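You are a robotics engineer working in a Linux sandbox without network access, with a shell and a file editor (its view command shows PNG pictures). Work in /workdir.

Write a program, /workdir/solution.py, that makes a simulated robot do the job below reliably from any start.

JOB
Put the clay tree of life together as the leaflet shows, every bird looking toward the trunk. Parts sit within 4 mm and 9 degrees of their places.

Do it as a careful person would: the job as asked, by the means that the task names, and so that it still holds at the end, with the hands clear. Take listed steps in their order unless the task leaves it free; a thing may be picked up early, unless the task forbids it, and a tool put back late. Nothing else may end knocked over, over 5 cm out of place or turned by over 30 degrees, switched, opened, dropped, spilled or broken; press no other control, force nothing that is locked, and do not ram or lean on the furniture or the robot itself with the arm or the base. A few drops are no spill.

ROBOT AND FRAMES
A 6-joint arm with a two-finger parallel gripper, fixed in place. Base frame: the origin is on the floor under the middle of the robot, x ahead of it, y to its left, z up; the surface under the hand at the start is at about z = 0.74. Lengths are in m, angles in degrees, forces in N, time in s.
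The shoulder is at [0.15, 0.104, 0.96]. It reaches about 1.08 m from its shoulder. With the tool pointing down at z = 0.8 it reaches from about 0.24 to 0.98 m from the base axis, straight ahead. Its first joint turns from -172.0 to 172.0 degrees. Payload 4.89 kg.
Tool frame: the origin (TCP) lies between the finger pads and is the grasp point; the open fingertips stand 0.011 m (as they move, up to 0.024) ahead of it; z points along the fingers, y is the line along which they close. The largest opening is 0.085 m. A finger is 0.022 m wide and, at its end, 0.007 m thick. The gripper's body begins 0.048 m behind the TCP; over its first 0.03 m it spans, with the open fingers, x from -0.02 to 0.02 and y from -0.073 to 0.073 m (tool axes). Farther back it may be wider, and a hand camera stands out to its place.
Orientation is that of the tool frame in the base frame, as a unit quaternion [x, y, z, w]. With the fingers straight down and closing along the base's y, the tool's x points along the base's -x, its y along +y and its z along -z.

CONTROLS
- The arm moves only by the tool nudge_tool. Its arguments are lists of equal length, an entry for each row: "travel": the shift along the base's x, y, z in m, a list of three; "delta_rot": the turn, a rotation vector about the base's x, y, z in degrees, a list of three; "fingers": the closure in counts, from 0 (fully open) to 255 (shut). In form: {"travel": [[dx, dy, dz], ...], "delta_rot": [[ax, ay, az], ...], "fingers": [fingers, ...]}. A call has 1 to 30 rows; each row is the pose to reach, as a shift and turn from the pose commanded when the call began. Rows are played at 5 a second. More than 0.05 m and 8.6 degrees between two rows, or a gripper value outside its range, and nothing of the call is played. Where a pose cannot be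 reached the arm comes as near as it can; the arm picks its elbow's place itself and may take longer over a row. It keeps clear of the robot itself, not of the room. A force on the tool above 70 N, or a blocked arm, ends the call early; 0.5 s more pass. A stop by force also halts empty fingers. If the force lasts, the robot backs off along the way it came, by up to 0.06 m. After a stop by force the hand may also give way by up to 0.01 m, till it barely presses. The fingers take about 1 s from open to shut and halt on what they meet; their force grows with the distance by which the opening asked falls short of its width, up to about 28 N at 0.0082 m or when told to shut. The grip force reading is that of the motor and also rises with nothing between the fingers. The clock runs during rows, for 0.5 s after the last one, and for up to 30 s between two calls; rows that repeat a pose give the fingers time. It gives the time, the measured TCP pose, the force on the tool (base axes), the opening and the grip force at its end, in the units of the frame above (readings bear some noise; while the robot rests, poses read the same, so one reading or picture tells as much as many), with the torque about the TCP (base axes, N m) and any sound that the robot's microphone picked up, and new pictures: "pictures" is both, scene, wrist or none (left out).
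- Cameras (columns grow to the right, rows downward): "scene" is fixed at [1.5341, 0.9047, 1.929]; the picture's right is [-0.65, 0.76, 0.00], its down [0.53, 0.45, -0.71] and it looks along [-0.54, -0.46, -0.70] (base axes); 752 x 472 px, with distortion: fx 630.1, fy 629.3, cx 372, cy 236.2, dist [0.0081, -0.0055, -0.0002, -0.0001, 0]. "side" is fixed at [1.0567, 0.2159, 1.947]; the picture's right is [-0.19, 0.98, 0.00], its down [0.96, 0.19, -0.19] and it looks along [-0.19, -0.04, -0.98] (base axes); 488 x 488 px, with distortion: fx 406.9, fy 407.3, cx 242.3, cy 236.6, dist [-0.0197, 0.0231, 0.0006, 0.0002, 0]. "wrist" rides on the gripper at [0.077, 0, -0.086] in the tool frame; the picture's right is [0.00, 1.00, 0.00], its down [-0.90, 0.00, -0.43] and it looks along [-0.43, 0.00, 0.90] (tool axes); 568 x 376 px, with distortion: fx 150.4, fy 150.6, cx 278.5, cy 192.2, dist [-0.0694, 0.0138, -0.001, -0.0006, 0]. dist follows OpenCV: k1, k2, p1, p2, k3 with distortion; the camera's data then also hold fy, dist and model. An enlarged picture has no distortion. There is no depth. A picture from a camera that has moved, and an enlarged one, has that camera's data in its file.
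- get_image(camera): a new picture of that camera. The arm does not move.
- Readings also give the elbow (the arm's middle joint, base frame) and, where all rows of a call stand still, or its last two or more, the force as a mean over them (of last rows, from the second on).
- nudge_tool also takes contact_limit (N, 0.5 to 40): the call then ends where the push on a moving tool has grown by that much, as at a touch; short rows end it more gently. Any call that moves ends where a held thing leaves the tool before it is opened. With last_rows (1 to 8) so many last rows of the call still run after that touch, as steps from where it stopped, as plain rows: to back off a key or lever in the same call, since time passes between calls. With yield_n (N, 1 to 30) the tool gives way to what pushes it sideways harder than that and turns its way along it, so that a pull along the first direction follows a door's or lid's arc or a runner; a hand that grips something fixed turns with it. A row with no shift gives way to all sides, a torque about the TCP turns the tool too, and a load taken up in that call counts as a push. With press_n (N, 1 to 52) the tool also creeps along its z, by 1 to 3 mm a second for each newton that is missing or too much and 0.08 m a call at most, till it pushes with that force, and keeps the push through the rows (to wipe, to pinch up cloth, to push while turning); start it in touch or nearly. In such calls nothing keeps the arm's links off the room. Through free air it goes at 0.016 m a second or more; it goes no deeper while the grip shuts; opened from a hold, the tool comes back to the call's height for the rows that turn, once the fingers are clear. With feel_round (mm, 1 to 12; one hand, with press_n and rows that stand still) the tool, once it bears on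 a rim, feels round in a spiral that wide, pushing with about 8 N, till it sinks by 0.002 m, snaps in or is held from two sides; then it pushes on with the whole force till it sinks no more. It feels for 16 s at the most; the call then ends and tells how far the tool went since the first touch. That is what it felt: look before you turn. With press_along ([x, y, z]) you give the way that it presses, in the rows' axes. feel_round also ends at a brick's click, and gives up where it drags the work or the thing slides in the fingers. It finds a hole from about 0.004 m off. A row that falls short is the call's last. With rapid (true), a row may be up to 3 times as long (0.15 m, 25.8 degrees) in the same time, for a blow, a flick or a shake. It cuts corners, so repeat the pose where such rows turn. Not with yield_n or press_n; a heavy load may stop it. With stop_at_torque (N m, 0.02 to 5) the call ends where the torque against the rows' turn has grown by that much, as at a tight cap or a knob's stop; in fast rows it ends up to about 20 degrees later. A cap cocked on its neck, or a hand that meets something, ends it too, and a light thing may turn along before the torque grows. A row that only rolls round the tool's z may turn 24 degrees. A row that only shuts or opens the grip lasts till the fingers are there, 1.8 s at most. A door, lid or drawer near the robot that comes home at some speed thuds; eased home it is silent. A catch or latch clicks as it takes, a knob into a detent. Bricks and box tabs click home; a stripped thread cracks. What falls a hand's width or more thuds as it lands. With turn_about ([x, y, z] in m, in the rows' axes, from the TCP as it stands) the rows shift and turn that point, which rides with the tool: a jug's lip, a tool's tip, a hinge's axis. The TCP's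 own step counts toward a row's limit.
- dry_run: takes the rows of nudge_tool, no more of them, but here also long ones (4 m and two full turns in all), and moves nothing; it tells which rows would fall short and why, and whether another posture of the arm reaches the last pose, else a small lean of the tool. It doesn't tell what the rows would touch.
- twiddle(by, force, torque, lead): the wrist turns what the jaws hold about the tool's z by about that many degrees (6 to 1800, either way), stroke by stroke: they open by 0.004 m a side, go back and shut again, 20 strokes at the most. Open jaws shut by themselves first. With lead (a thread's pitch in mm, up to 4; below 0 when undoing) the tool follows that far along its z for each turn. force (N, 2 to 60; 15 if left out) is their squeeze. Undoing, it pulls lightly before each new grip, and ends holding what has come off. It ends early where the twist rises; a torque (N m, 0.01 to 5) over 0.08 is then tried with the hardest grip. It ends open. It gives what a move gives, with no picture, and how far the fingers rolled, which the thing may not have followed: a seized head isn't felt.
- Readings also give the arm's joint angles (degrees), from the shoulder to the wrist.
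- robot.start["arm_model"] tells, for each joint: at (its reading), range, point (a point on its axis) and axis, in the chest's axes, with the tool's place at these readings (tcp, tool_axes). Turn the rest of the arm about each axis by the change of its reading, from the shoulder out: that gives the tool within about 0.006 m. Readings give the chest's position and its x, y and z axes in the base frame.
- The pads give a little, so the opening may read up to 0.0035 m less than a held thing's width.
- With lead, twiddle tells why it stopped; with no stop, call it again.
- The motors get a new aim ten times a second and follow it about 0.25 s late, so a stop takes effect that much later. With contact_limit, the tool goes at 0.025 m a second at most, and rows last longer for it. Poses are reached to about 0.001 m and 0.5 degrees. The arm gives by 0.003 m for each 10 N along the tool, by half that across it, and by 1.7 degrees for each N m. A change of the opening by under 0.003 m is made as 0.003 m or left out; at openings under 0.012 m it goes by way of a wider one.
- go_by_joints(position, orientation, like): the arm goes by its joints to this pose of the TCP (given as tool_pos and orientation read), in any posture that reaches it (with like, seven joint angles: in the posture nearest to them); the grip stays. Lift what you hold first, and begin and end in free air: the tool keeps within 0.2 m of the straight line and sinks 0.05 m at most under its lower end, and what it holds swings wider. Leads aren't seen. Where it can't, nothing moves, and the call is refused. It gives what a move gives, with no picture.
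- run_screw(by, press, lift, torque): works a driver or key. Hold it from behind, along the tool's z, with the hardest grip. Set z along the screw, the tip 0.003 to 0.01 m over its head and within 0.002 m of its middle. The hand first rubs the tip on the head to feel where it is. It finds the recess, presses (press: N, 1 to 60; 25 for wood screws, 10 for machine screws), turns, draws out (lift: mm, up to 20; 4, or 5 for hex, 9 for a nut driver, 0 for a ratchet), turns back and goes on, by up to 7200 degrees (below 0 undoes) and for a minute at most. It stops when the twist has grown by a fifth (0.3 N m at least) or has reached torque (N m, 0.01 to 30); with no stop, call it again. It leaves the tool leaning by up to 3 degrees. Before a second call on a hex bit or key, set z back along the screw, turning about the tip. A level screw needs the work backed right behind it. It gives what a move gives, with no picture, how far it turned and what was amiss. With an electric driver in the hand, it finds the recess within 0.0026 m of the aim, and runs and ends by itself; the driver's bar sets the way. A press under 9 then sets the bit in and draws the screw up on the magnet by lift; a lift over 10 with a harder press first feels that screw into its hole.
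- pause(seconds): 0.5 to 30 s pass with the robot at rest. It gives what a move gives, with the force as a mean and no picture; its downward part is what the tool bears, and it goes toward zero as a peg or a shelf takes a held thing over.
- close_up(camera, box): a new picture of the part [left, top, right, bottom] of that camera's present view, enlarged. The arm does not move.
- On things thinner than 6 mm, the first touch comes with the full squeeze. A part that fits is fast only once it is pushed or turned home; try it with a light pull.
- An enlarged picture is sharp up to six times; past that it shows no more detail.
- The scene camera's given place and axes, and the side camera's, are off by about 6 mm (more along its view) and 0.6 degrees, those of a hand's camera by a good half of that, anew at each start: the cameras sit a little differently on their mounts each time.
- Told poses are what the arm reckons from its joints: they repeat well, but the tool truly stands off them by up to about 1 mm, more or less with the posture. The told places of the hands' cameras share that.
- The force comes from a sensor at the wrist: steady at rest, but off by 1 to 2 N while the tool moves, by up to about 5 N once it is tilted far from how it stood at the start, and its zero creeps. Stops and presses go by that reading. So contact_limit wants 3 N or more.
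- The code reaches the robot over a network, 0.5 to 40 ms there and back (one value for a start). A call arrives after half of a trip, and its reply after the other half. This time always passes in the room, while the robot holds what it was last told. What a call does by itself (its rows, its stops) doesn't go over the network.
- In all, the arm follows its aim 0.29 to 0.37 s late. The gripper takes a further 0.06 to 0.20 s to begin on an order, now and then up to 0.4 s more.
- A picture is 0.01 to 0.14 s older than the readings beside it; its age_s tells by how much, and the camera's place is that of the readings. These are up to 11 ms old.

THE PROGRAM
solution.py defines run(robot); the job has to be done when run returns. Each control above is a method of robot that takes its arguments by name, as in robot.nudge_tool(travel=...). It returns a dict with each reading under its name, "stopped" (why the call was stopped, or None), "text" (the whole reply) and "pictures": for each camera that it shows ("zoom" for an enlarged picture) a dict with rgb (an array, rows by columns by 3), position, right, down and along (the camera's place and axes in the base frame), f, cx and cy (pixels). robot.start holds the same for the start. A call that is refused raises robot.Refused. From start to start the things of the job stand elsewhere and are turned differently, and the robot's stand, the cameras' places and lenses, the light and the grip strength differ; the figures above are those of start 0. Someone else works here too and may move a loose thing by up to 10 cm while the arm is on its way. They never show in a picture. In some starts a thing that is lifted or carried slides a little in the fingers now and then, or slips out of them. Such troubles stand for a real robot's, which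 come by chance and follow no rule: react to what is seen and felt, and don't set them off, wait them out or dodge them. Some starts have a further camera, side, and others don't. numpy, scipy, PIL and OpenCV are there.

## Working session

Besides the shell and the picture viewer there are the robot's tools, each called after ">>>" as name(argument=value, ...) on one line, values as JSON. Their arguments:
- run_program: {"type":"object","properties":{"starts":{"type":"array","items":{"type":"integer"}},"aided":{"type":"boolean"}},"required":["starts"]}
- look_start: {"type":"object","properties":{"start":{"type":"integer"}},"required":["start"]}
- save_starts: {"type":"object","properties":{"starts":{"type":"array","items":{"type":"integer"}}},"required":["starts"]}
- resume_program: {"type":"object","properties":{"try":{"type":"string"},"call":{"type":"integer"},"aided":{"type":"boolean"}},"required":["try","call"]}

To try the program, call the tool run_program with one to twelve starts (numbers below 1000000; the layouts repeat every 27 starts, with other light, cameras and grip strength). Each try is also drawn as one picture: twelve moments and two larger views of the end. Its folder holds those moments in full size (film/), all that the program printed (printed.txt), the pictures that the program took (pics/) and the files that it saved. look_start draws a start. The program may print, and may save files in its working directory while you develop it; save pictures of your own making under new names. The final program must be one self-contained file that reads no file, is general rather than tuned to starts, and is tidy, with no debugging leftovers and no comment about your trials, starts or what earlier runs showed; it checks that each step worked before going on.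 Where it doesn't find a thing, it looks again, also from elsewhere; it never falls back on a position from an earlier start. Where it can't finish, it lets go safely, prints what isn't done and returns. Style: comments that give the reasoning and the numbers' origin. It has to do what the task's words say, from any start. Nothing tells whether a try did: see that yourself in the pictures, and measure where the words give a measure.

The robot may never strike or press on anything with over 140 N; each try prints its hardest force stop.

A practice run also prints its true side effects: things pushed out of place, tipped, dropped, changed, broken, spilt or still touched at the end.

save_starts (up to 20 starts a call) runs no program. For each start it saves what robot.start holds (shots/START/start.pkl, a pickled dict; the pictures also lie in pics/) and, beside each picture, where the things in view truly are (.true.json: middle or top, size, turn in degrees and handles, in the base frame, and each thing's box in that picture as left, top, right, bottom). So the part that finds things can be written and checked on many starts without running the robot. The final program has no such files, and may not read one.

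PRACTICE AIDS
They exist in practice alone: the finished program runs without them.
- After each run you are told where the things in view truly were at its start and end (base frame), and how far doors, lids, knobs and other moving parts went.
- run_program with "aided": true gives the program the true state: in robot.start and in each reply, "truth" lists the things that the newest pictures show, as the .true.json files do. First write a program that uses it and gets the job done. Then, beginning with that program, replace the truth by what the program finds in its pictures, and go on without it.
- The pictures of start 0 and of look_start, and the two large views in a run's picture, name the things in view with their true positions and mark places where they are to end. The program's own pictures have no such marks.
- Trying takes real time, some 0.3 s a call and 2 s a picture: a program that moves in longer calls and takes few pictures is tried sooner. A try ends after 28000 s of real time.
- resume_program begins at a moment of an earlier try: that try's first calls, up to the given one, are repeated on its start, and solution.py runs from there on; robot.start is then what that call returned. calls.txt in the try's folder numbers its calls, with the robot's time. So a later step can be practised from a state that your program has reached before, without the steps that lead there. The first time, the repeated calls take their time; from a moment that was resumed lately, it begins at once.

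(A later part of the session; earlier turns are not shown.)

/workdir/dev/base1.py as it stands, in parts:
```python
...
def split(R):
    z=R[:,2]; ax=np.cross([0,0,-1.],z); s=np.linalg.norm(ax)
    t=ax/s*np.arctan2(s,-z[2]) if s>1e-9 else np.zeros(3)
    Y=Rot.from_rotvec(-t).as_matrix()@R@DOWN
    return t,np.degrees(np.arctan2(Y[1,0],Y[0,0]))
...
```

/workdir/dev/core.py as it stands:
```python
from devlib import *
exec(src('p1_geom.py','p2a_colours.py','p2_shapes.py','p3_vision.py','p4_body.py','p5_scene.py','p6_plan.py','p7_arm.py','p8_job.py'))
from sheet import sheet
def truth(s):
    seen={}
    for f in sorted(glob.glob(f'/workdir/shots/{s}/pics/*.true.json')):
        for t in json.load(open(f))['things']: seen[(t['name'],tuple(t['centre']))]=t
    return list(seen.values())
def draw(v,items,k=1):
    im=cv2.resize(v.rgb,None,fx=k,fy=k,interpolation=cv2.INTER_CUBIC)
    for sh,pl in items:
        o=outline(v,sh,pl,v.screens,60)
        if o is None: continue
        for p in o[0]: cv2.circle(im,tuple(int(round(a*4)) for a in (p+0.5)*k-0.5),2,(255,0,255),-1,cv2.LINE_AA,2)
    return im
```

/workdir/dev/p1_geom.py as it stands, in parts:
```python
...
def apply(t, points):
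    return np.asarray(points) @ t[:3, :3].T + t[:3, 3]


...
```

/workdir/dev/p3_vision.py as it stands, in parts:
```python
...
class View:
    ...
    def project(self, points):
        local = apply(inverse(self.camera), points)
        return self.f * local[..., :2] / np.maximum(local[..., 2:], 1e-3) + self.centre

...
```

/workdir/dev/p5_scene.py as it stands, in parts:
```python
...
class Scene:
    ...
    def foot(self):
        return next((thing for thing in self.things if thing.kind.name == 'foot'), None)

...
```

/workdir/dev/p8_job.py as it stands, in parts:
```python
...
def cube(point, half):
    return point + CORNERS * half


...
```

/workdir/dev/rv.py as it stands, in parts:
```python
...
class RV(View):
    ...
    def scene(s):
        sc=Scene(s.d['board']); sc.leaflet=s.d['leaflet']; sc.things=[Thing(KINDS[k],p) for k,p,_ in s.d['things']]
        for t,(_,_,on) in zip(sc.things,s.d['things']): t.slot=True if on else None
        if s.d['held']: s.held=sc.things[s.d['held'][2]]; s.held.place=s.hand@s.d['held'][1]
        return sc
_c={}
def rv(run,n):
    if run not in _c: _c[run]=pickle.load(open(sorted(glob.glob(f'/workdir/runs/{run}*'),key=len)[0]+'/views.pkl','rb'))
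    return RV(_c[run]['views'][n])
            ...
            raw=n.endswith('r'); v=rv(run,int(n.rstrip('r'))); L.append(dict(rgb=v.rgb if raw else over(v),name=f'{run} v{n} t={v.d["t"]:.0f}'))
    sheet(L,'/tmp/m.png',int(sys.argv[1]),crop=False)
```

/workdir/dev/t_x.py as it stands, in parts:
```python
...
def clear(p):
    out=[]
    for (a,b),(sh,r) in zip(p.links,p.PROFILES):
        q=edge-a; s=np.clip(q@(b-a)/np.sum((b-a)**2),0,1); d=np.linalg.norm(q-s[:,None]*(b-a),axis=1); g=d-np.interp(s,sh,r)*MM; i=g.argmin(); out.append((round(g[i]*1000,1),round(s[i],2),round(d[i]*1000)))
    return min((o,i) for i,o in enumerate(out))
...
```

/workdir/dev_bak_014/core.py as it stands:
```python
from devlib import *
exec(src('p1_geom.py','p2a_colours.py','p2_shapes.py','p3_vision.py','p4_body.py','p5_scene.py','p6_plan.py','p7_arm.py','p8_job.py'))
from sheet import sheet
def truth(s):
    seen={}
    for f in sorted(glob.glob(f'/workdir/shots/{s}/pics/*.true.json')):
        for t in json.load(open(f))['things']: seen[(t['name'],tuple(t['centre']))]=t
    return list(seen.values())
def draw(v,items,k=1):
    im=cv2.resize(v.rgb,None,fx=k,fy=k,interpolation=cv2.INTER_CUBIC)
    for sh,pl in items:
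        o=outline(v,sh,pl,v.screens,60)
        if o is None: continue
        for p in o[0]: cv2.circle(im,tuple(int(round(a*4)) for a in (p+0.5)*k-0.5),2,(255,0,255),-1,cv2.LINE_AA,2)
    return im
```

>>> run_program(starts=[12,14,15,16,17,18,19,20,21,22,23,24])

```text
start 12: the program ran to its end; ended at 1116 s after 552 calls; force stops 0; side effects: none; picture: runs/025_start12/film.png
truly, at the start (base frame, m): tree foot middle [0.737, 0.267, 0.781], turned 90.0 degrees; short trunk piece middle [0.917, 0.33, 0.783], turned 27.0 degrees; long bough middle [0.654, 0.012, 0.775], turned 90.0 degrees; clay flower middle [0.711, 0.019, 0.774], turned -87.0 degrees; clay bird middle [0.803, 0.026, 0.772], turned -74.0 degrees; candle cup middle [0.898, 0.136, 0.767], turned 117.0 degrees; short candle middle [0.862, 0.222, 0.785], turned 90.0 degrees; clay flower middle [0.791, -0.107, 0.774], turned -90.0 degrees; clay bird middle [0.851, -0.027, 0.772], turned 132.0 degrees; candle cup middle [0.847, 0.563, 0.767], turned -106.0 degrees; short candle middle [0.862, 0.312, 0.785], turned 90.0 degrees; tall trunk piece middle [0.874, 0.504, 0.791], turned -41.0 degrees; short bough middle [0.644, 0.577, 0.775], turned -143.0 degrees; clay flower middle [0.833, 0.635, 0.774], turned -105.0 degrees; clay bird middle [0.881, 0.396, 0.772], turned -120.0 degrees; clay flower middle [0.797, 0.542, 0.774], turned -170.0 degrees
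truly, at the end (base frame, m): tree foot middle [0.737, 0.267, 0.781], turned 90.0 degrees; short trunk piece middle [0.737, 0.267, 0.825], turned 90.0 degrees; long bough middle [0.737, 0.267, 0.862], turned 90.0 degrees; clay flower middle [0.737, 0.219, 0.885], turned -90.0 degrees; clay bird middle [0.738, 0.359, 0.883], turned -91.0 degrees; candle cup middle [0.736, 0.132, 0.878], turned -155.0 degrees; short candle middle [0.736, 0.132, 0.911], turned 102.0 degrees; clay flower middle [0.737, 0.315, 0.885], turned -90.0 degrees; clay bird middle [0.737, 0.175, 0.883], turned 89.0 degrees; candle cup middle [0.738, 0.402, 0.878], turned -34.0 degrees; short candle middle [0.738, 0.402, 0.911], turned -147.0 degrees; tall trunk piece middle [0.737, 0.267, 0.908], turned -90.0 degrees; short bough middle [0.737, 0.266, 0.954], turned -91.0 degrees; clay flower middle [0.736, 0.221, 0.977], turned -91.0 degrees; clay bird middle [0.738, 0.357, 0.975], turned -91.0 degrees; clay flower middle [0.737, 0.312, 0.977], turned 89.0 degrees
Looking again: a move was stopped: stopped in row 8: the held thing left the tool; the commanded pose is now the measured one.
The tree is complete.

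start 14: the program ran to its end; ended at 792 s after 415 calls; force stops 0; side effects: none; picture: runs/025_start14/film.png
truly, at the start (base frame, m): tree foot middle [0.636, 0.218, 0.781], turned 89.0 degrees; short trunk piece middle [0.783, 0.355, 0.783], turned 29.0 degrees; long bough middle [0.547, -0.035, 0.775], turned 89.0 degrees; clay flower middle [0.706, 0.079, 0.774], turned -25.0 degrees; clay bird middle [0.814, 0.245, 0.772], turned 132.0 degrees; candle cup middle [0.764, 0.422, 0.767], turned -65.0 degrees; short candle middle [0.759, 0.17, 0.785], turned 89.0 degrees; clay flower middle [0.758, -0.109, 0.774], turned 56.0 degrees; clay bird middle [0.624, -0.058, 0.772], turned -144.0 degrees; candle cup middle [0.736, 0.029, 0.767], turned 132.0 degrees; short candle middle [0.762, 0.26, 0.785], turned 89.0 degrees; tall trunk piece middle [0.77, 0.508, 0.791], turned 153.0 degrees; short bough middle [0.551, 0.557, 0.775], turned 42.0 degrees; clay flower middle [0.714, 0.334, 0.774], turned 19.0 degrees; clay bird middle [0.818, 0.167, 0.772], turned -134.0 degrees; clay flower middle [0.623, 0.39, 0.774], turned -115.0 degrees
truly, at the end (base frame, m): tree foot middle [0.636, 0.218, 0.781], turned 89.0 degrees; short trunk piece middle [0.635, 0.218, 0.825], turned 88.0 degrees; long bough middle [0.635, 0.218, 0.862], turned 89.0 degrees; clay flower middle [0.637, 0.266, 0.885], turned 89.0 degrees; clay bird middle [0.633, 0.126, 0.883], turned 89.0 degrees; candle cup middle [0.639, 0.353, 0.878], turned -165.0 degrees; short candle middle [0.632, 0.083, 0.911], turned 98.0 degrees; clay flower middle [0.634, 0.17, 0.885], turned 88.0 degrees; clay bird middle [0.638, 0.31, 0.883], turned -92.0 degrees; candle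 cup middle [0.632, 0.083, 0.878], turned -158.0 degrees; short candle middle [0.639, 0.354, 0.911], turned 110.0 degrees; tall trunk piece middle [0.635, 0.218, 0.908], turned 89.0 degrees; short bough middle [0.635, 0.218, 0.954], turned 89.0 degrees; clay flower middle [0.634, 0.172, 0.977], turned 89.0 degrees; clay bird middle [0.633, 0.128, 0.975], turned 89.0 degrees; clay flower middle [0.636, 0.264, 0.977], turned 89.0 degrees
Looking again: a move was stopped: stopped in row 12: the held thing left the tool; the commanded pose is now the measured one.
The tree is complete.

start 15: the program ran to its end; ended at 807 s after 414 calls; force stops 0; side effects: none; picture: runs/025_start15/film.png
truly, at the start (base frame, m): tree foot middle [0.64, 0.269, 0.781], turned 89.0 degrees; short trunk piece middle [0.704, 0.072, 0.783], turned -111.0 degrees; long bough middle [0.552, 0.016, 0.775], turned 89.0 degrees; clay flower middle [0.814, 0.055, 0.774], turned 2.0 degrees; clay bird middle [0.518, 0.243, 0.772], turned -92.0 degrees; candle cup middle [0.601, 0.085, 0.767], turned 91.0 degrees; short candle middle [0.764, 0.22, 0.785], turned 89.0 degrees; clay flower middle [0.672, -0.032, 0.774], turned 78.0 degrees; clay bird middle [0.67, -0.096, 0.772], turned 72.0 degrees; candle cup middle [0.799, 0.48, 0.767], turned 146.0 degrees; short candle middle [0.766, 0.31, 0.785], turned 89.0 degrees; tall trunk piece middle [0.563, 0.649, 0.791], turned -70.0 degrees; short bough middle [0.564, 0.496, 0.775], turned 89.0 degrees; clay flower middle [0.824, 0.267, 0.774], turned 45.0 degrees; clay bird middle [0.72, 0.384, 0.772], turned 55.0 degrees; clay flower middle [0.783, 0.386, 0.774], turned -157.0 degrees
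truly, at the end (base frame, m): tree foot middle [0.64, 0.269, 0.781], turned 89.0 degrees; short trunk piece middle [0.64, 0.269, 0.825], turned -92.0 degrees; long bough middle [0.641, 0.269, 0.862], turned 88.0 degrees; clay flower middle [0.639, 0.221, 0.885], turned 88.0 degrees; clay bird middle [0.643, 0.361, 0.883], turned -92.0 degrees; candle cup middle [0.636, 0.134, 0.878], turned 165.0 degrees; short candle middle [0.636, 0.134, 0.911], turned 162.0 degrees; clay flower middle [0.642, 0.317, 0.885], turned 89.0 degrees; clay bird middle [0.638, 0.177, 0.883], turned 88.0 degrees; candle cup middle [0.645, 0.404, 0.878], turned 142.0 degrees; short candle middle [0.645, 0.405, 0.911], turned 106.0 degrees; tall trunk piece middle [0.641, 0.269, 0.908], turned -92.0 degrees; short bough middle [0.641, 0.269, 0.954], turned 88.0 degrees; clay flower middle [0.638, 0.223, 0.977], turned 88.0 degrees; clay bird middle [0.644, 0.359, 0.975], turned -92.0 degrees; clay flower middle [0.643, 0.315, 0.977], turned 88.0 degrees
Looking again: the cup is no longer where it was.
The tree is complete.

start 16: the program ran to its end; ended at 779 s after 398 calls; force stops 0; side effects: none; picture: runs/025_start16/film.png
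truly, at the start (base frame, m): tree foot middle [0.685, 0.217, 0.781], turned 90.0 degrees; short trunk piece middle [0.794, 0.081, 0.783], turned -75.0 degrees; long bough middle [0.602, -0.037, 0.775], turned 90.0 degrees; clay flower middle [0.695, -0.019, 0.774], turned 24.0 degrees; clay bird middle [0.799, 0.005, 0.772], turned -114.0 degrees; candle cup middle [0.858, 0.072, 0.767], turned 47.0 degrees; short candle middle [0.81, 0.172, 0.785], turned 90.0 degrees; clay flower middle [0.8, -0.089, 0.774], turned -72.0 degrees; clay bird middle [0.754, -0.132, 0.772], turned 95.0 degrees; candle cup middle [0.607, 0.331, 0.767], turned 52.0 degrees; short candle middle [0.81, 0.262, 0.785], turned 90.0 degrees; tall trunk piece middle [0.869, 0.269, 0.791], turned 26.0 degrees; short bough middle [0.589, 0.546, 0.775], turned 79.0 degrees; clay flower middle [0.843, 0.474, 0.774], turned -129.0 degrees; clay bird middle [0.682, 0.365, 0.772], turned -81.0 degrees; clay flower middle [0.661, 0.43, 0.774], turned -52.0 degrees
truly, at the end (base frame, m): tree foot middle [0.685, 0.217, 0.781], turned 90.0 degrees; short trunk piece middle [0.685, 0.218, 0.825], turned -90.0 degrees; long bough middle [0.685, 0.218, 0.862], turned 90.0 degrees; clay flower middle [0.685, 0.17, 0.885], turned 90.0 degrees; clay bird middle [0.685, 0.31, 0.883], turned -90.0 degrees; candle cup middle [0.685, 0.083, 0.878], turned 117.0 degrees; short candle middle [0.685, 0.083, 0.911], turned 100.0 degrees; clay flower middle [0.686, 0.266, 0.885], turned -89.0 degrees; clay bird middle [0.685, 0.125, 0.883], turned 89.0 degrees; candle cup middle [0.686, 0.353, 0.878], turned -47.0 degrees; short candle middle [0.686, 0.353, 0.911], turned 120.0 degrees; tall trunk piece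 middle [0.685, 0.218, 0.908], turned 90.0 degrees; short bough middle [0.685, 0.218, 0.954], turned 89.0 degrees; clay flower middle [0.686, 0.264, 0.977], turned 90.0 degrees; clay bird middle [0.684, 0.128, 0.975], turned 89.0 degrees; clay flower middle [0.685, 0.171, 0.977], turned 89.0 degrees
The tree is complete.

start 17: the program ran to its end; ended at 1090 s after 538 calls; force stops 0; side effects: none; picture: runs/025_start17/film.png
truly, at the start (base frame, m): tree foot middle [0.628, 0.325, 0.781], turned 90.0 degrees; short trunk piece middle [0.817, 0.445, 0.783], turned 168.0 degrees; long bough middle [0.546, 0.07, 0.775], turned 90.0 degrees; clay flower middle [0.62, 0.181, 0.774], turned -120.0 degrees; clay bird middle [0.803, 0.037, 0.772], turned 12.0 degrees; candle cup middle [0.606, 0.063, 0.767], turned -151.0 degrees; short candle middle [0.753, 0.28, 0.785], turned 90.0 degrees; clay flower middle [0.652, 0.015, 0.774], turned 98.0 degrees; clay bird middle [0.623, -0.034, 0.772], turned 162.0 degrees; candle cup middle [0.756, 0.099, 0.767], turned -85.0 degrees; short candle middle [0.753, 0.37, 0.785], turned 90.0 degrees; tall trunk piece middle [0.771, 0.191, 0.791], turned -59.0 degrees; short bough middle [0.66, 0.562, 0.775], turned -102.0 degrees; clay flower middle [0.579, 0.679, 0.774], turned -177.0 degrees; clay bird middle [0.743, 0.467, 0.772], turned -111.0 degrees; clay flower middle [0.763, 0.601, 0.774], turned 76.0 degrees
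truly, at the end (base frame, m): tree foot middle [0.628, 0.325, 0.781], turned 90.0 degrees; short trunk piece middle [0.628, 0.325, 0.825], turned 90.0 degrees; long bough middle [0.628, 0.325, 0.862], turned 90.0 degrees; clay flower middle [0.628, 0.277, 0.885], turned -90.0 degrees; clay bird middle [0.628, 0.232, 0.883], turned 90.0 degrees; candle cup middle [0.627, 0.19, 0.878], turned -62.0 degrees; short candle middle [0.627, 0.189, 0.911], turned 169.0 degrees; clay flower middle [0.628, 0.372, 0.885], turned 90.0 degrees; clay bird middle [0.628, 0.417, 0.883], turned -90.0 degrees; candle cup middle [0.629, 0.459, 0.878], turned -76.0 degrees; short candle middle [0.629, 0.459, 0.911], turned 133.0 degrees; tall trunk piece middle [0.628, 0.325, 0.908], turned -90.0 degrees; short bough middle [0.628, 0.324, 0.954], turned -90.0 degrees; clay flower middle [0.628, 0.37, 0.977], turned 90.0 degrees; clay bird middle [0.628, 0.414, 0.975], turned -90.0 degrees; clay flower middle [0.627, 0.278, 0.977], turned 89.0 degrees
The tree is complete.

start 18: the program ran to its end; ended at 808 s after 419 calls; force stops 0; side effects: none; picture: runs/025_start18/film.png
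truly, at the start (base frame, m): tree foot middle [0.628, 0.275, 0.781], turned 90.0 degrees; short trunk piece middle [0.818, 0.415, 0.783], turned -166.0 degrees; long bough middle [0.506, -0.071, 0.775], turned 9.0 degrees; clay flower middle [0.537, 0.118, 0.774], turned 87.0 degrees; clay bird middle [0.742, 0.106, 0.772], turned 34.0 degrees; candle cup middle [0.519, 0.021, 0.767], turned -33.0 degrees; short candle middle [0.753, 0.23, 0.785], turned 90.0 degrees; clay flower middle [0.718, -0.096, 0.774], turned -145.0 degrees; clay bird middle [0.692, -0.049, 0.772], turned -167.0 degrees; candle cup middle [0.67, 0.477, 0.767], turned 142.0 degrees; short candle middle [0.753, 0.32, 0.785], turned 90.0 degrees; tall trunk piece middle [0.75, 0.605, 0.791], turned 34.0 degrees; short bough middle [0.546, 0.5, 0.775], turned 90.0 degrees; clay flower middle [0.528, 0.298, 0.774], turned 81.0 degrees; clay bird middle [0.612, 0.637, 0.772], turned 127.0 degrees; clay flower middle [0.679, 0.686, 0.774], turned 80.0 degrees
truly, at the end (base frame, m): tree foot middle [0.628, 0.275, 0.781], turned 90.0 degrees; short trunk piece middle [0.628, 0.275, 0.825], turned -90.0 degrees; long bough middle [0.628, 0.275, 0.862], turned 90.0 degrees; clay flower middle [0.628, 0.323, 0.885], turned 90.0 degrees; clay bird middle [0.629, 0.183, 0.883], turned 91.0 degrees; candle cup middle [0.629, 0.14, 0.878], turned 51.0 degrees; short candle middle [0.629, 0.14, 0.911], turned 108.0 degrees; clay flower middle [0.629, 0.227, 0.885], turned -90.0 degrees; clay bird middle [0.627, 0.367, 0.883], turned -89.0 degrees; candle cup middle [0.627, 0.41, 0.878], turned 46.0 degrees; short candle middle [0.627, 0.41, 0.911], turned 142.0 degrees; tall trunk piece middle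 [0.628, 0.275, 0.908], turned 90.0 degrees; short bough middle [0.628, 0.275, 0.954], turned 90.0 degrees; clay flower middle [0.628, 0.229, 0.977], turned 90.0 degrees; clay bird middle [0.629, 0.185, 0.975], turned 90.0 degrees; clay flower middle [0.628, 0.321, 0.977], turned -90.0 degrees
The tree is complete.

start 19: the program ran to its end; ended at 898 s after 462 calls; force stops 0; side effects: none; picture: runs/025_start19/film.png
truly, at the start (base frame, m): tree foot middle [0.791, 0.147, 0.781], turned 90.0 degrees; short trunk piece middle [0.861, -0.114, 0.783], turned 17.0 degrees; long bough middle [0.706, -0.107, 0.775], turned 90.0 degrees; clay flower middle [0.964, -0.02, 0.774], turned -23.0 degrees; clay bird middle [0.803, -0.043, 0.772], turned -108.0 degrees; candle cup middle [0.95, 0.258, 0.767], turned -35.0 degrees; short candle middle [0.915, 0.101, 0.785], turned 90.0 degrees; clay flower middle [0.872, -0.227, 0.774], turned -62.0 degrees; clay bird middle [0.828, -0.173, 0.772], turned 110.0 degrees; candle cup middle [0.95, 0.325, 0.767], turned -72.0 degrees; short candle middle [0.916, 0.191, 0.785], turned 90.0 degrees; tall trunk piece middle [0.966, 0.106, 0.791], turned 117.0 degrees; short bough middle [0.71, 0.373, 0.775], turned 90.0 degrees; clay flower middle [0.953, 0.434, 0.774], turned -160.0 degrees; clay bird middle [0.773, 0.335, 0.772], turned -3.0 degrees; clay flower middle [0.695, 0.514, 0.774], turned -4.0 degrees
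truly, at the end (base frame, m): tree foot middle [0.791, 0.147, 0.781], turned 90.0 degrees; short trunk piece middle [0.791, 0.147, 0.825], turned 89.0 degrees; long bough middle [0.791, 0.147, 0.862], turned 89.0 degrees; clay flower middle [0.791, 0.195, 0.885], turned -91.0 degrees; clay bird middle [0.792, 0.239, 0.883], turned -91.0 degrees; candle cup middle [0.789, 0.012, 0.878], turned 13.0 degrees; short candle middle [0.792, 0.282, 0.911], turned -67.0 degrees; clay flower middle [0.79, 0.099, 0.885], turned -91.0 degrees; clay bird middle [0.79, 0.055, 0.883], turned 89.0 degrees; candle cup middle [0.792, 0.282, 0.878], turned -19.0 degrees; short candle middle [0.789, 0.011, 0.911], turned -177.0 degrees; tall trunk piece middle [0.791, 0.147, 0.908], turned 90.0 degrees; short bough middle [0.791, 0.146, 0.954], turned 90.0 degrees; clay flower middle [0.791, 0.101, 0.977], turned -91.0 degrees; clay bird middle [0.792, 0.237, 0.975], turned -91.0 degrees; clay flower middle [0.792, 0.192, 0.977], turned -90.0 degrees
The tree is complete.

start 20: the program ran to its end; ended at 899 s after 441 calls; force stops 0; side effects: none; picture: runs/025_start20/film.png
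truly, at the start (base frame, m): tree foot middle [0.637, 0.233, 0.781], turned 90.0 degrees; short trunk piece middle [0.78, 0.346, 0.783], turned -89.0 degrees; long bough middle [0.556, -0.023, 0.775], turned 90.0 degrees; clay flower middle [0.703, 0.014, 0.774], turned -105.0 degrees; clay bird middle [0.81, 0.019, 0.772], turned 109.0 degrees; candle cup middle [0.789, 0.13, 0.767], turned -163.0 degrees; short candle middle [0.762, 0.188, 0.785], turned 90.0 degrees; clay flower middle [0.678, -0.137, 0.774], turned 153.0 degrees; clay bird middle [0.611, -0.065, 0.772], turned -94.0 degrees; candle cup middle [0.809, 0.08, 0.767], turned -13.0 degrees; short candle middle [0.762, 0.278, 0.785], turned 90.0 degrees; tall trunk piece middle [0.61, 0.124, 0.791], turned -33.0 degrees; short bough middle [0.56, 0.624, 0.775], turned 85.0 degrees; clay flower middle [0.814, 0.435, 0.774], turned 37.0 degrees; clay bird middle [0.63, 0.463, 0.772], turned 73.0 degrees; clay flower middle [0.866, 0.356, 0.754], turned -2.0 degrees
truly, at the end (base frame, m): tree foot middle [0.637, 0.233, 0.781], turned 90.0 degrees; short trunk piece middle [0.637, 0.233, 0.825], turned -90.0 degrees; long bough middle [0.637, 0.233, 0.862], turned 90.0 degrees; clay flower middle [0.637, 0.185, 0.885], turned -90.0 degrees; clay bird middle [0.637, 0.14, 0.883], turned 90.0 degrees; candle cup middle [0.637, 0.098, 0.878], turned -94.0 degrees; short candle middle [0.637, 0.097, 0.911], turned 114.0 degrees; clay flower middle [0.637, 0.281, 0.885], turned 90.0 degrees; clay bird middle [0.637, 0.325, 0.883], turned -90.0 degrees; candle cup middle [0.637, 0.368, 0.878], turned 8.0 degrees; short candle middle [0.637, 0.368, 0.911], turned 110.0 degrees; tall trunk piece middle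 [0.638, 0.233, 0.908], turned -90.0 degrees; short bough middle [0.638, 0.233, 0.954], turned 90.0 degrees; clay flower middle [0.638, 0.187, 0.977], turned 90.0 degrees; clay bird middle [0.638, 0.143, 0.975], turned 90.0 degrees; clay flower middle [0.638, 0.279, 0.977], turned 90.0 degrees
The tree is complete.

start 21: the program ran to its end; ended at 889 s after 470 calls; force stops 0; side effects: none; picture: runs/025_start21/film.png
truly, at the start (base frame, m): tree foot middle [0.728, 0.175, 0.781], turned 90.0 degrees; short trunk piece middle [0.776, 0.009, 0.783], turned 82.0 degrees; long bough middle [0.646, -0.08, 0.775], turned 90.0 degrees; clay flower middle [0.615, 0.11, 0.774], turned -86.0 degrees; clay bird middle [0.947, 0.177, 0.76], turned -66.0 degrees; candle cup middle [0.883, 0.05, 0.767], turned -13.0 degrees; short candle middle [0.853, 0.13, 0.785], turned 90.0 degrees; clay flower middle [0.809, -0.152, 0.774], turned -37.0 degrees; clay bird middle [0.858, -0.097, 0.772], turned -45.0 degrees; candle cup middle [0.823, 0.527, 0.767], turned 65.0 degrees; short candle middle [0.853, 0.22, 0.785], turned 90.0 degrees; tall trunk piece middle [0.833, 0.349, 0.791], turned 96.0 degrees; short bough middle [0.646, 0.4, 0.775], turned 90.0 degrees; clay flower middle [0.755, 0.35, 0.774], turned -126.0 degrees; clay bird middle [0.915, 0.344, 0.772], turned -63.0 degrees; clay flower middle [0.897, 0.406, 0.774], turned 17.0 degrees
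truly, at the end (base frame, m): tree foot middle [0.728, 0.175, 0.781], turned 90.0 degrees; short trunk piece middle [0.728, 0.175, 0.825], turned 90.0 degrees; long bough middle [0.728, 0.175, 0.862], turned 90.0 degrees; clay flower middle [0.729, 0.223, 0.885], turned -90.0 degrees; clay bird middle [0.729, 0.267, 0.883], turned -91.0 degrees; candle cup middle [0.727, 0.04, 0.878], turned 61.0 degrees; short candle middle [0.727, 0.04, 0.911], turned 108.0 degrees; clay flower middle [0.728, 0.127, 0.885], turned 89.0 degrees; clay bird middle [0.728, 0.083, 0.883], turned 90.0 degrees; candle cup middle [0.729, 0.31, 0.878], turned -19.0 degrees; short candle middle [0.729, 0.311, 0.911], turned 144.0 degrees; tall trunk piece middle [0.728, 0.175, 0.908], turned 89.0 degrees; short bough middle [0.728, 0.175, 0.954], turned 90.0 degrees; clay flower middle [0.728, 0.129, 0.977], turned -90.0 degrees; clay bird middle [0.728, 0.085, 0.975], turned 90.0 degrees; clay flower middle [0.729, 0.221, 0.977], turned -90.0 degrees
The tree is complete.

start 22: the program ran to its end; ended at 805 s after 415 calls; force stops 0; side effects: none; picture: runs/025_start22/film.png
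truly, at the start (base frame, m): tree foot middle [0.682, 0.232, 0.781], turned 92.0 degrees; short trunk piece middle [0.74, -0.031, 0.783], turned 54.0 degrees; long bough middle [0.606, -0.025, 0.775], turned 92.0 degrees; clay flower middle [0.57, 0.258, 0.774], turned 30.0 degrees; clay bird middle [0.871, 0.015, 0.772], turned -120.0 degrees; candle cup middle [0.878, 0.193, 0.767], turned -84.0 degrees; short candle middle [0.808, 0.19, 0.785], turned 92.0 degrees; clay flower middle [0.787, -0.064, 0.774], turned 94.0 degrees; clay bird middle [0.755, -0.121, 0.772], turned 54.0 degrees; candle cup middle [0.732, 0.416, 0.767], turned -107.0 degrees; short candle middle [0.805, 0.28, 0.785], turned 92.0 degrees; tall trunk piece middle [0.664, 0.387, 0.791], turned -134.0 degrees; short bough middle [0.593, 0.455, 0.775], turned 92.0 degrees; clay flower middle [0.845, 0.343, 0.774], turned -2.0 degrees; clay bird middle [0.83, 0.456, 0.772], turned -18.0 degrees; clay flower middle [0.837, 0.548, 0.774], turned -54.0 degrees
truly, at the end (base frame, m): tree foot middle [0.682, 0.232, 0.781], turned 92.0 degrees; short trunk piece middle [0.682, 0.232, 0.825], turned 91.0 degrees; long bough middle [0.682, 0.232, 0.862], turned 91.0 degrees; clay flower middle [0.683, 0.184, 0.885], turned 91.0 degrees; clay bird middle [0.679, 0.324, 0.883], turned -88.0 degrees; candle cup middle [0.685, 0.096, 0.878], turned -4.0 degrees; short candle middle [0.685, 0.096, 0.911], turned 104.0 degrees; clay flower middle [0.68, 0.28, 0.885], turned 92.0 degrees; clay bird middle [0.684, 0.14, 0.883], turned 91.0 degrees; candle cup middle [0.678, 0.367, 0.878], turned 152.0 degrees; short candle middle [0.678, 0.367, 0.911], turned 127.0 degrees; tall trunk piece middle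 [0.682, 0.232, 0.908], turned -89.0 degrees; short bough middle [0.682, 0.232, 0.954], turned 91.0 degrees; clay flower middle [0.681, 0.278, 0.977], turned -88.0 degrees; clay bird middle [0.68, 0.322, 0.975], turned -89.0 degrees; clay flower middle [0.683, 0.186, 0.977], turned -88.0 degrees
The tree is complete.

start 23: the program ran to its end; ended at 886 s after 437 calls; force stops 0; side effects: none; picture: runs/025_start23/film.png
truly, at the start (base frame, m): tree foot middle [0.63, 0.18, 0.781], turned 89.0 degrees; short trunk piece middle [0.805, 0.06, 0.783], turned 55.0 degrees; long bough middle [0.543, -0.074, 0.775], turned 89.0 degrees; clay flower middle [0.794, 0.245, 0.774], turned 12.0 degrees; clay bird middle [0.518, 0.11, 0.772], turned 13.0 degrees; candle cup middle [0.523, 0.258, 0.767], turned 127.0 degrees; short candle middle [0.754, 0.132, 0.785], turned 89.0 degrees; clay flower middle [0.627, -0.163, 0.774], turned 125.0 degrees; clay bird middle [0.601, -0.1, 0.772], turned -53.0 degrees; candle cup middle [0.781, 0.472, 0.767], turned -18.0 degrees; short candle middle [0.756, 0.222, 0.785], turned 89.0 degrees; tall trunk piece middle [0.552, 0.364, 0.791], turned 6.0 degrees; short bough middle [0.703, 0.577, 0.775], turned 160.0 degrees; clay flower middle [0.689, 0.484, 0.774], turned -150.0 degrees; clay bird middle [0.562, 0.575, 0.772], turned -54.0 degrees; clay flower middle [0.711, 0.315, 0.774], turned 174.0 degrees
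truly, at the end (base frame, m): tree foot middle [0.63, 0.18, 0.781], turned 89.0 degrees; short trunk piece middle [0.63, 0.18, 0.825], turned 90.0 degrees; long bough middle [0.63, 0.18, 0.862], turned 89.0 degrees; clay flower middle [0.631, 0.228, 0.885], turned -91.0 degrees; clay bird middle [0.628, 0.088, 0.883], turned 89.0 degrees; candle cup middle [0.632, 0.315, 0.878], turned 32.0 degrees; short candle middle [0.627, 0.045, 0.911], turned 110.0 degrees; clay flower middle [0.629, 0.132, 0.885], turned -91.0 degrees; clay bird middle [0.632, 0.272, 0.883], turned -91.0 degrees; candle cup middle [0.627, 0.045, 0.878], turned 46.0 degrees; short candle middle [0.632, 0.315, 0.911], turned 108.0 degrees; tall trunk piece middle [0.63, 0.18, 0.908], turned 89.0 degrees; short bough middle [0.63, 0.18, 0.954], turned 89.0 degrees; clay flower middle [0.629, 0.134, 0.977], turned -91.0 degrees; clay bird middle [0.629, 0.09, 0.975], turned 89.0 degrees; clay flower middle [0.63, 0.226, 0.977], turned -91.0 degrees
The tree is complete.

start 24: the program ran to its end; ended at 828 s after 435 calls; force stops 0; side effects: none; picture: runs/025_start24/film.png
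truly, at the start (base frame, m): tree foot middle [0.64, 0.333, 0.781], turned 89.0 degrees; short trunk piece middle [0.672, 0.487, 0.783], turned 126.0 degrees; long bough middle [0.528, 0.073, 0.775], turned 89.0 degrees; clay flower middle [0.84, 0.18, 0.774], turned 151.0 degrees; clay bird middle [0.763, 0.15, 0.772], turned -5.0 degrees; candle cup middle [0.813, 0.102, 0.767], turned -28.0 degrees; short candle middle [0.764, 0.285, 0.785], turned 89.0 degrees; clay flower middle [0.776, -0.015, 0.774], turned -43.0 degrees; clay bird middle [0.652, 0.006, 0.772], turned -120.0 degrees; candle cup middle [0.6, 0.47, 0.767], turned 67.0 degrees; short candle middle [0.766, 0.375, 0.785], turned 89.0 degrees; tall trunk piece middle [0.671, 0.594, 0.791], turned 20.0 degrees; short bough middle [0.535, 0.487, 0.775], turned -87.0 degrees; clay flower middle [0.611, 0.573, 0.774], turned -102.0 degrees; clay bird middle [0.695, 0.66, 0.772], turned -167.0 degrees; clay flower middle [0.605, 0.697, 0.774], turned 114.0 degrees
truly, at the end (base frame, m): tree foot middle [0.64, 0.333, 0.781], turned 89.0 degrees; short trunk piece middle [0.64, 0.333, 0.825], turned 89.0 degrees; long bough middle [0.64, 0.333, 0.862], turned 88.0 degrees; clay flower middle [0.642, 0.381, 0.885], turned 89.0 degrees; clay bird middle [0.638, 0.241, 0.883], turned 88.0 degrees; candle cup middle [0.636, 0.198, 0.878], turned 20.0 degrees; short candle middle [0.636, 0.197, 0.911], turned 173.0 degrees; clay flower middle [0.639, 0.285, 0.885], turned 89.0 degrees; clay bird middle [0.643, 0.425, 0.883], turned -91.0 degrees; candle cup middle [0.644, 0.468, 0.878], turned -6.0 degrees; short candle middle [0.644, 0.468, 0.911], turned 128.0 degrees; tall trunk piece middle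 [0.64, 0.333, 0.908], turned 89.0 degrees; short bough middle [0.64, 0.333, 0.954], turned -92.0 degrees; clay flower middle [0.641, 0.379, 0.977], turned 89.0 degrees; clay bird middle [0.643, 0.423, 0.975], turned -92.0 degrees; clay flower middle [0.639, 0.287, 0.977], turned 89.0 degrees
The tree is complete.
```

```bash
cd /workdir/runs; grep "TEXT" 025_*/log.txt | cut -c1-200; grep -c TRUE_UP 025_*/log.txt; ls 025_start14/film; for d in 025_start*; do echo $d $(grep AUDIT $d/log.txt | tail -1 | sed 's/.*v[0-9]* \[/[/' | sed 's/pink flow.*orange fl [0-9./]* [0-9.]*mm [0-9.]*d;//'); done | cut -c1-260; cp -r /workdir/dev /workdir/dev_bak_025
```

```text
025_start12/log.txt:0
025_start14/log.txt:0
025_start15/log.txt:0
025_start16/log.txt:0
025_start17/log.txt:0
025_start18/log.txt:0
025_start19/log.txt:0
025_start20/log.txt:0
025_start21/log.txt:0
025_start22/log.txt:0
025_start23/log.txt:1
025_start24/log.txt:0
00_0s.png
01_27s.png
02_72s.png
03_116s.png
04_148s.png
05_189s.png
06_242s.png
07_308s.png
08_386s.png
09_535s.png
10_666s.png
11_792s.png
025_start12 [] white bir 0.85/393 0.4mm 0.2d; white bir 0.90/286 0.4mm 0.0d; sun 0.98/662 0.5mm 0.1d; candle 0.98/226 0.6mm 0.7d; candle 0.99/167 0.5mm 0.1d ['twist 0.0', 'twist -0.6']
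025_start14 [] white bir 0.82/418 0.6mm 0.4d; white bir 0.87/382 0.2mm 0.6d; sun 0.97/769 0.2mm 0.3d; candle 0.97/255 0.2mm 0.1d; candle 0.99/241 0.7mm 0.3d ['twist -0.1', 'twist 0.0']
025_start15 [] white bir 0.81/415 0.8mm 0.5d; white bir 0.86/370 0.3mm 0.4d; sun 0.94/755 0.4mm 0.2d; candle 0.96/257 0.6mm 0.4d; candle 0.99/243 0.5mm 0.2d ['twist -0.2', 'twist -0.8']
025_start16 [] white bir 0.79/424 0.4mm 0.9d; white bir 0.91/351 0.4mm 1.1d; sun 0.96/775 0.5mm 0.3d; candle 0.93/251 1.9mm 1.7d; candle 1.00/227 1.0mm 0.5d ['twist 0.3', 'twist -0.4']
025_start17 [] white bir 0.85/413 0.4mm 0.3d; white bir 0.90/379 0.3mm 1.2d; sun 0.96/763 0.3mm 0.3d; candle 0.98/257 0.3mm 0.5d; candle 1.00/241 0.7mm 0.5d ['twist -0.2', 'twist -0.4']
025_start18 [] white bir 0.81/419 0.5mm 0.3d; white bir 0.92/380 0.7mm 0.6d; sun 0.98/772 0.3mm 0.1d; candle 0.99/256 0.2mm 0.2d; candle 0.98/244 0.6mm 0.3d ['twist 0.4', 'twist 0.2']
025_start19 [] white bir 0.79/388 0.7mm 0.6d; white bir 0.88/300 1.0mm 0.6d; sun 0.95/683 0.5mm 0.2d; candle 0.83/217 0.7mm 0.6d; candle 0.99/169 0.8mm 0.4d ['twist 0.0', 'twist 0.3']
025_start20 [] white bir 0.82/405 0.7mm 0.1d; white bir 0.89/370 0.6mm 0.8d; sun 0.96/762 0.3mm 0.2d; candle 0.94/253 0.7mm 0.2d; candle 0.99/239 0.3mm 0.2d ['twist 0.1', 'twist 0.2']
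025_start21 [] white bir 0.89/402 0.4mm 0.2d; white bir 0.93/313 0.2mm 0.3d; sun 0.95/717 0.5mm 0.3d; candle 0.96/241 0.4mm 0.4d; candle 1.00/207 0.9mm 0.3d ['twist -0.3', 'twist -0.1']
025_start22 [] white bir 0.86/414 0.5mm 0.7d; white bir 0.93/352 0.4mm 0.3d; sun 0.96/783 0.5mm 0.0d; candle 0.73/253 0.6mm 0.4d; candle 0.99/225 0.3mm 0.3d ['twist -0.0', 'twist -0.2']
025_start23 [] white bir 0.80/411 0.9mm 1.2d; white bir 0.86/371 0.2mm 0.4d; sun 0.97/772 0.3mm 0.2d; candle 0.95/255 0.9mm 0.4d; candle 0.99/242 0.4mm 0.3d ['twist 0.1', 'twist 0.6']
025_start24 [] white bir 0.78/414 0.2mm 0.1d; white bir 0.92/373 0.3mm 0.4d; sun 0.95/761 0.5mm 0.4d; candle 0.92/256 0.7mm 0.2d; candle 1.00/243 0.9mm 0.6d ['twist -0.2', 'twist -0.4']
```

```bash
cd /workdir/dev; export OMP_NUM_THREADS=1 OPENBLAS_NUM_THREADS=1; cat > t_end.py <<'E'
from rv import *
from rv import _c
L=[]
for d in sorted(glob.glob(f'/workdir/runs/{sys.argv[1]}_start*'),key=lambda s:int(s.split('start')[1])):
    run=os.path.basename(d); rv(run,0); v=rv(run,-1); sc=v.scene()
    box=v.project(apply(sc.foot.place,cube(Z*0.16,(0.16,0.03,0.135)))); lo=np.maximum(box.min(0),0).astype(int); hi=box.max(0).astype(int)
    im=v.rgb[lo[1]:hi[1],lo[0]:hi[0]]; L.append(dict(rgb=cv2.resize(im,(480,320),interpolation=cv2.INTER_CUBIC),name=run)); _c.clear()
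im=np.zeros((320*((len(L)+3)//4),480*4,3),np.uint8)
for i,l in enumerate(L):
    cv2.putText(l['rgb'],l['name'],(4,14),0,0.5,(255,255,0),1); im[i//4*320:i//4*320+320,i%4*480:i%4*480+480]=l['rgb']
cv2.imwrite('/tmp/m.png',im[...,::-1])
E
python t_end.py 025
```

```text
(no output)
```

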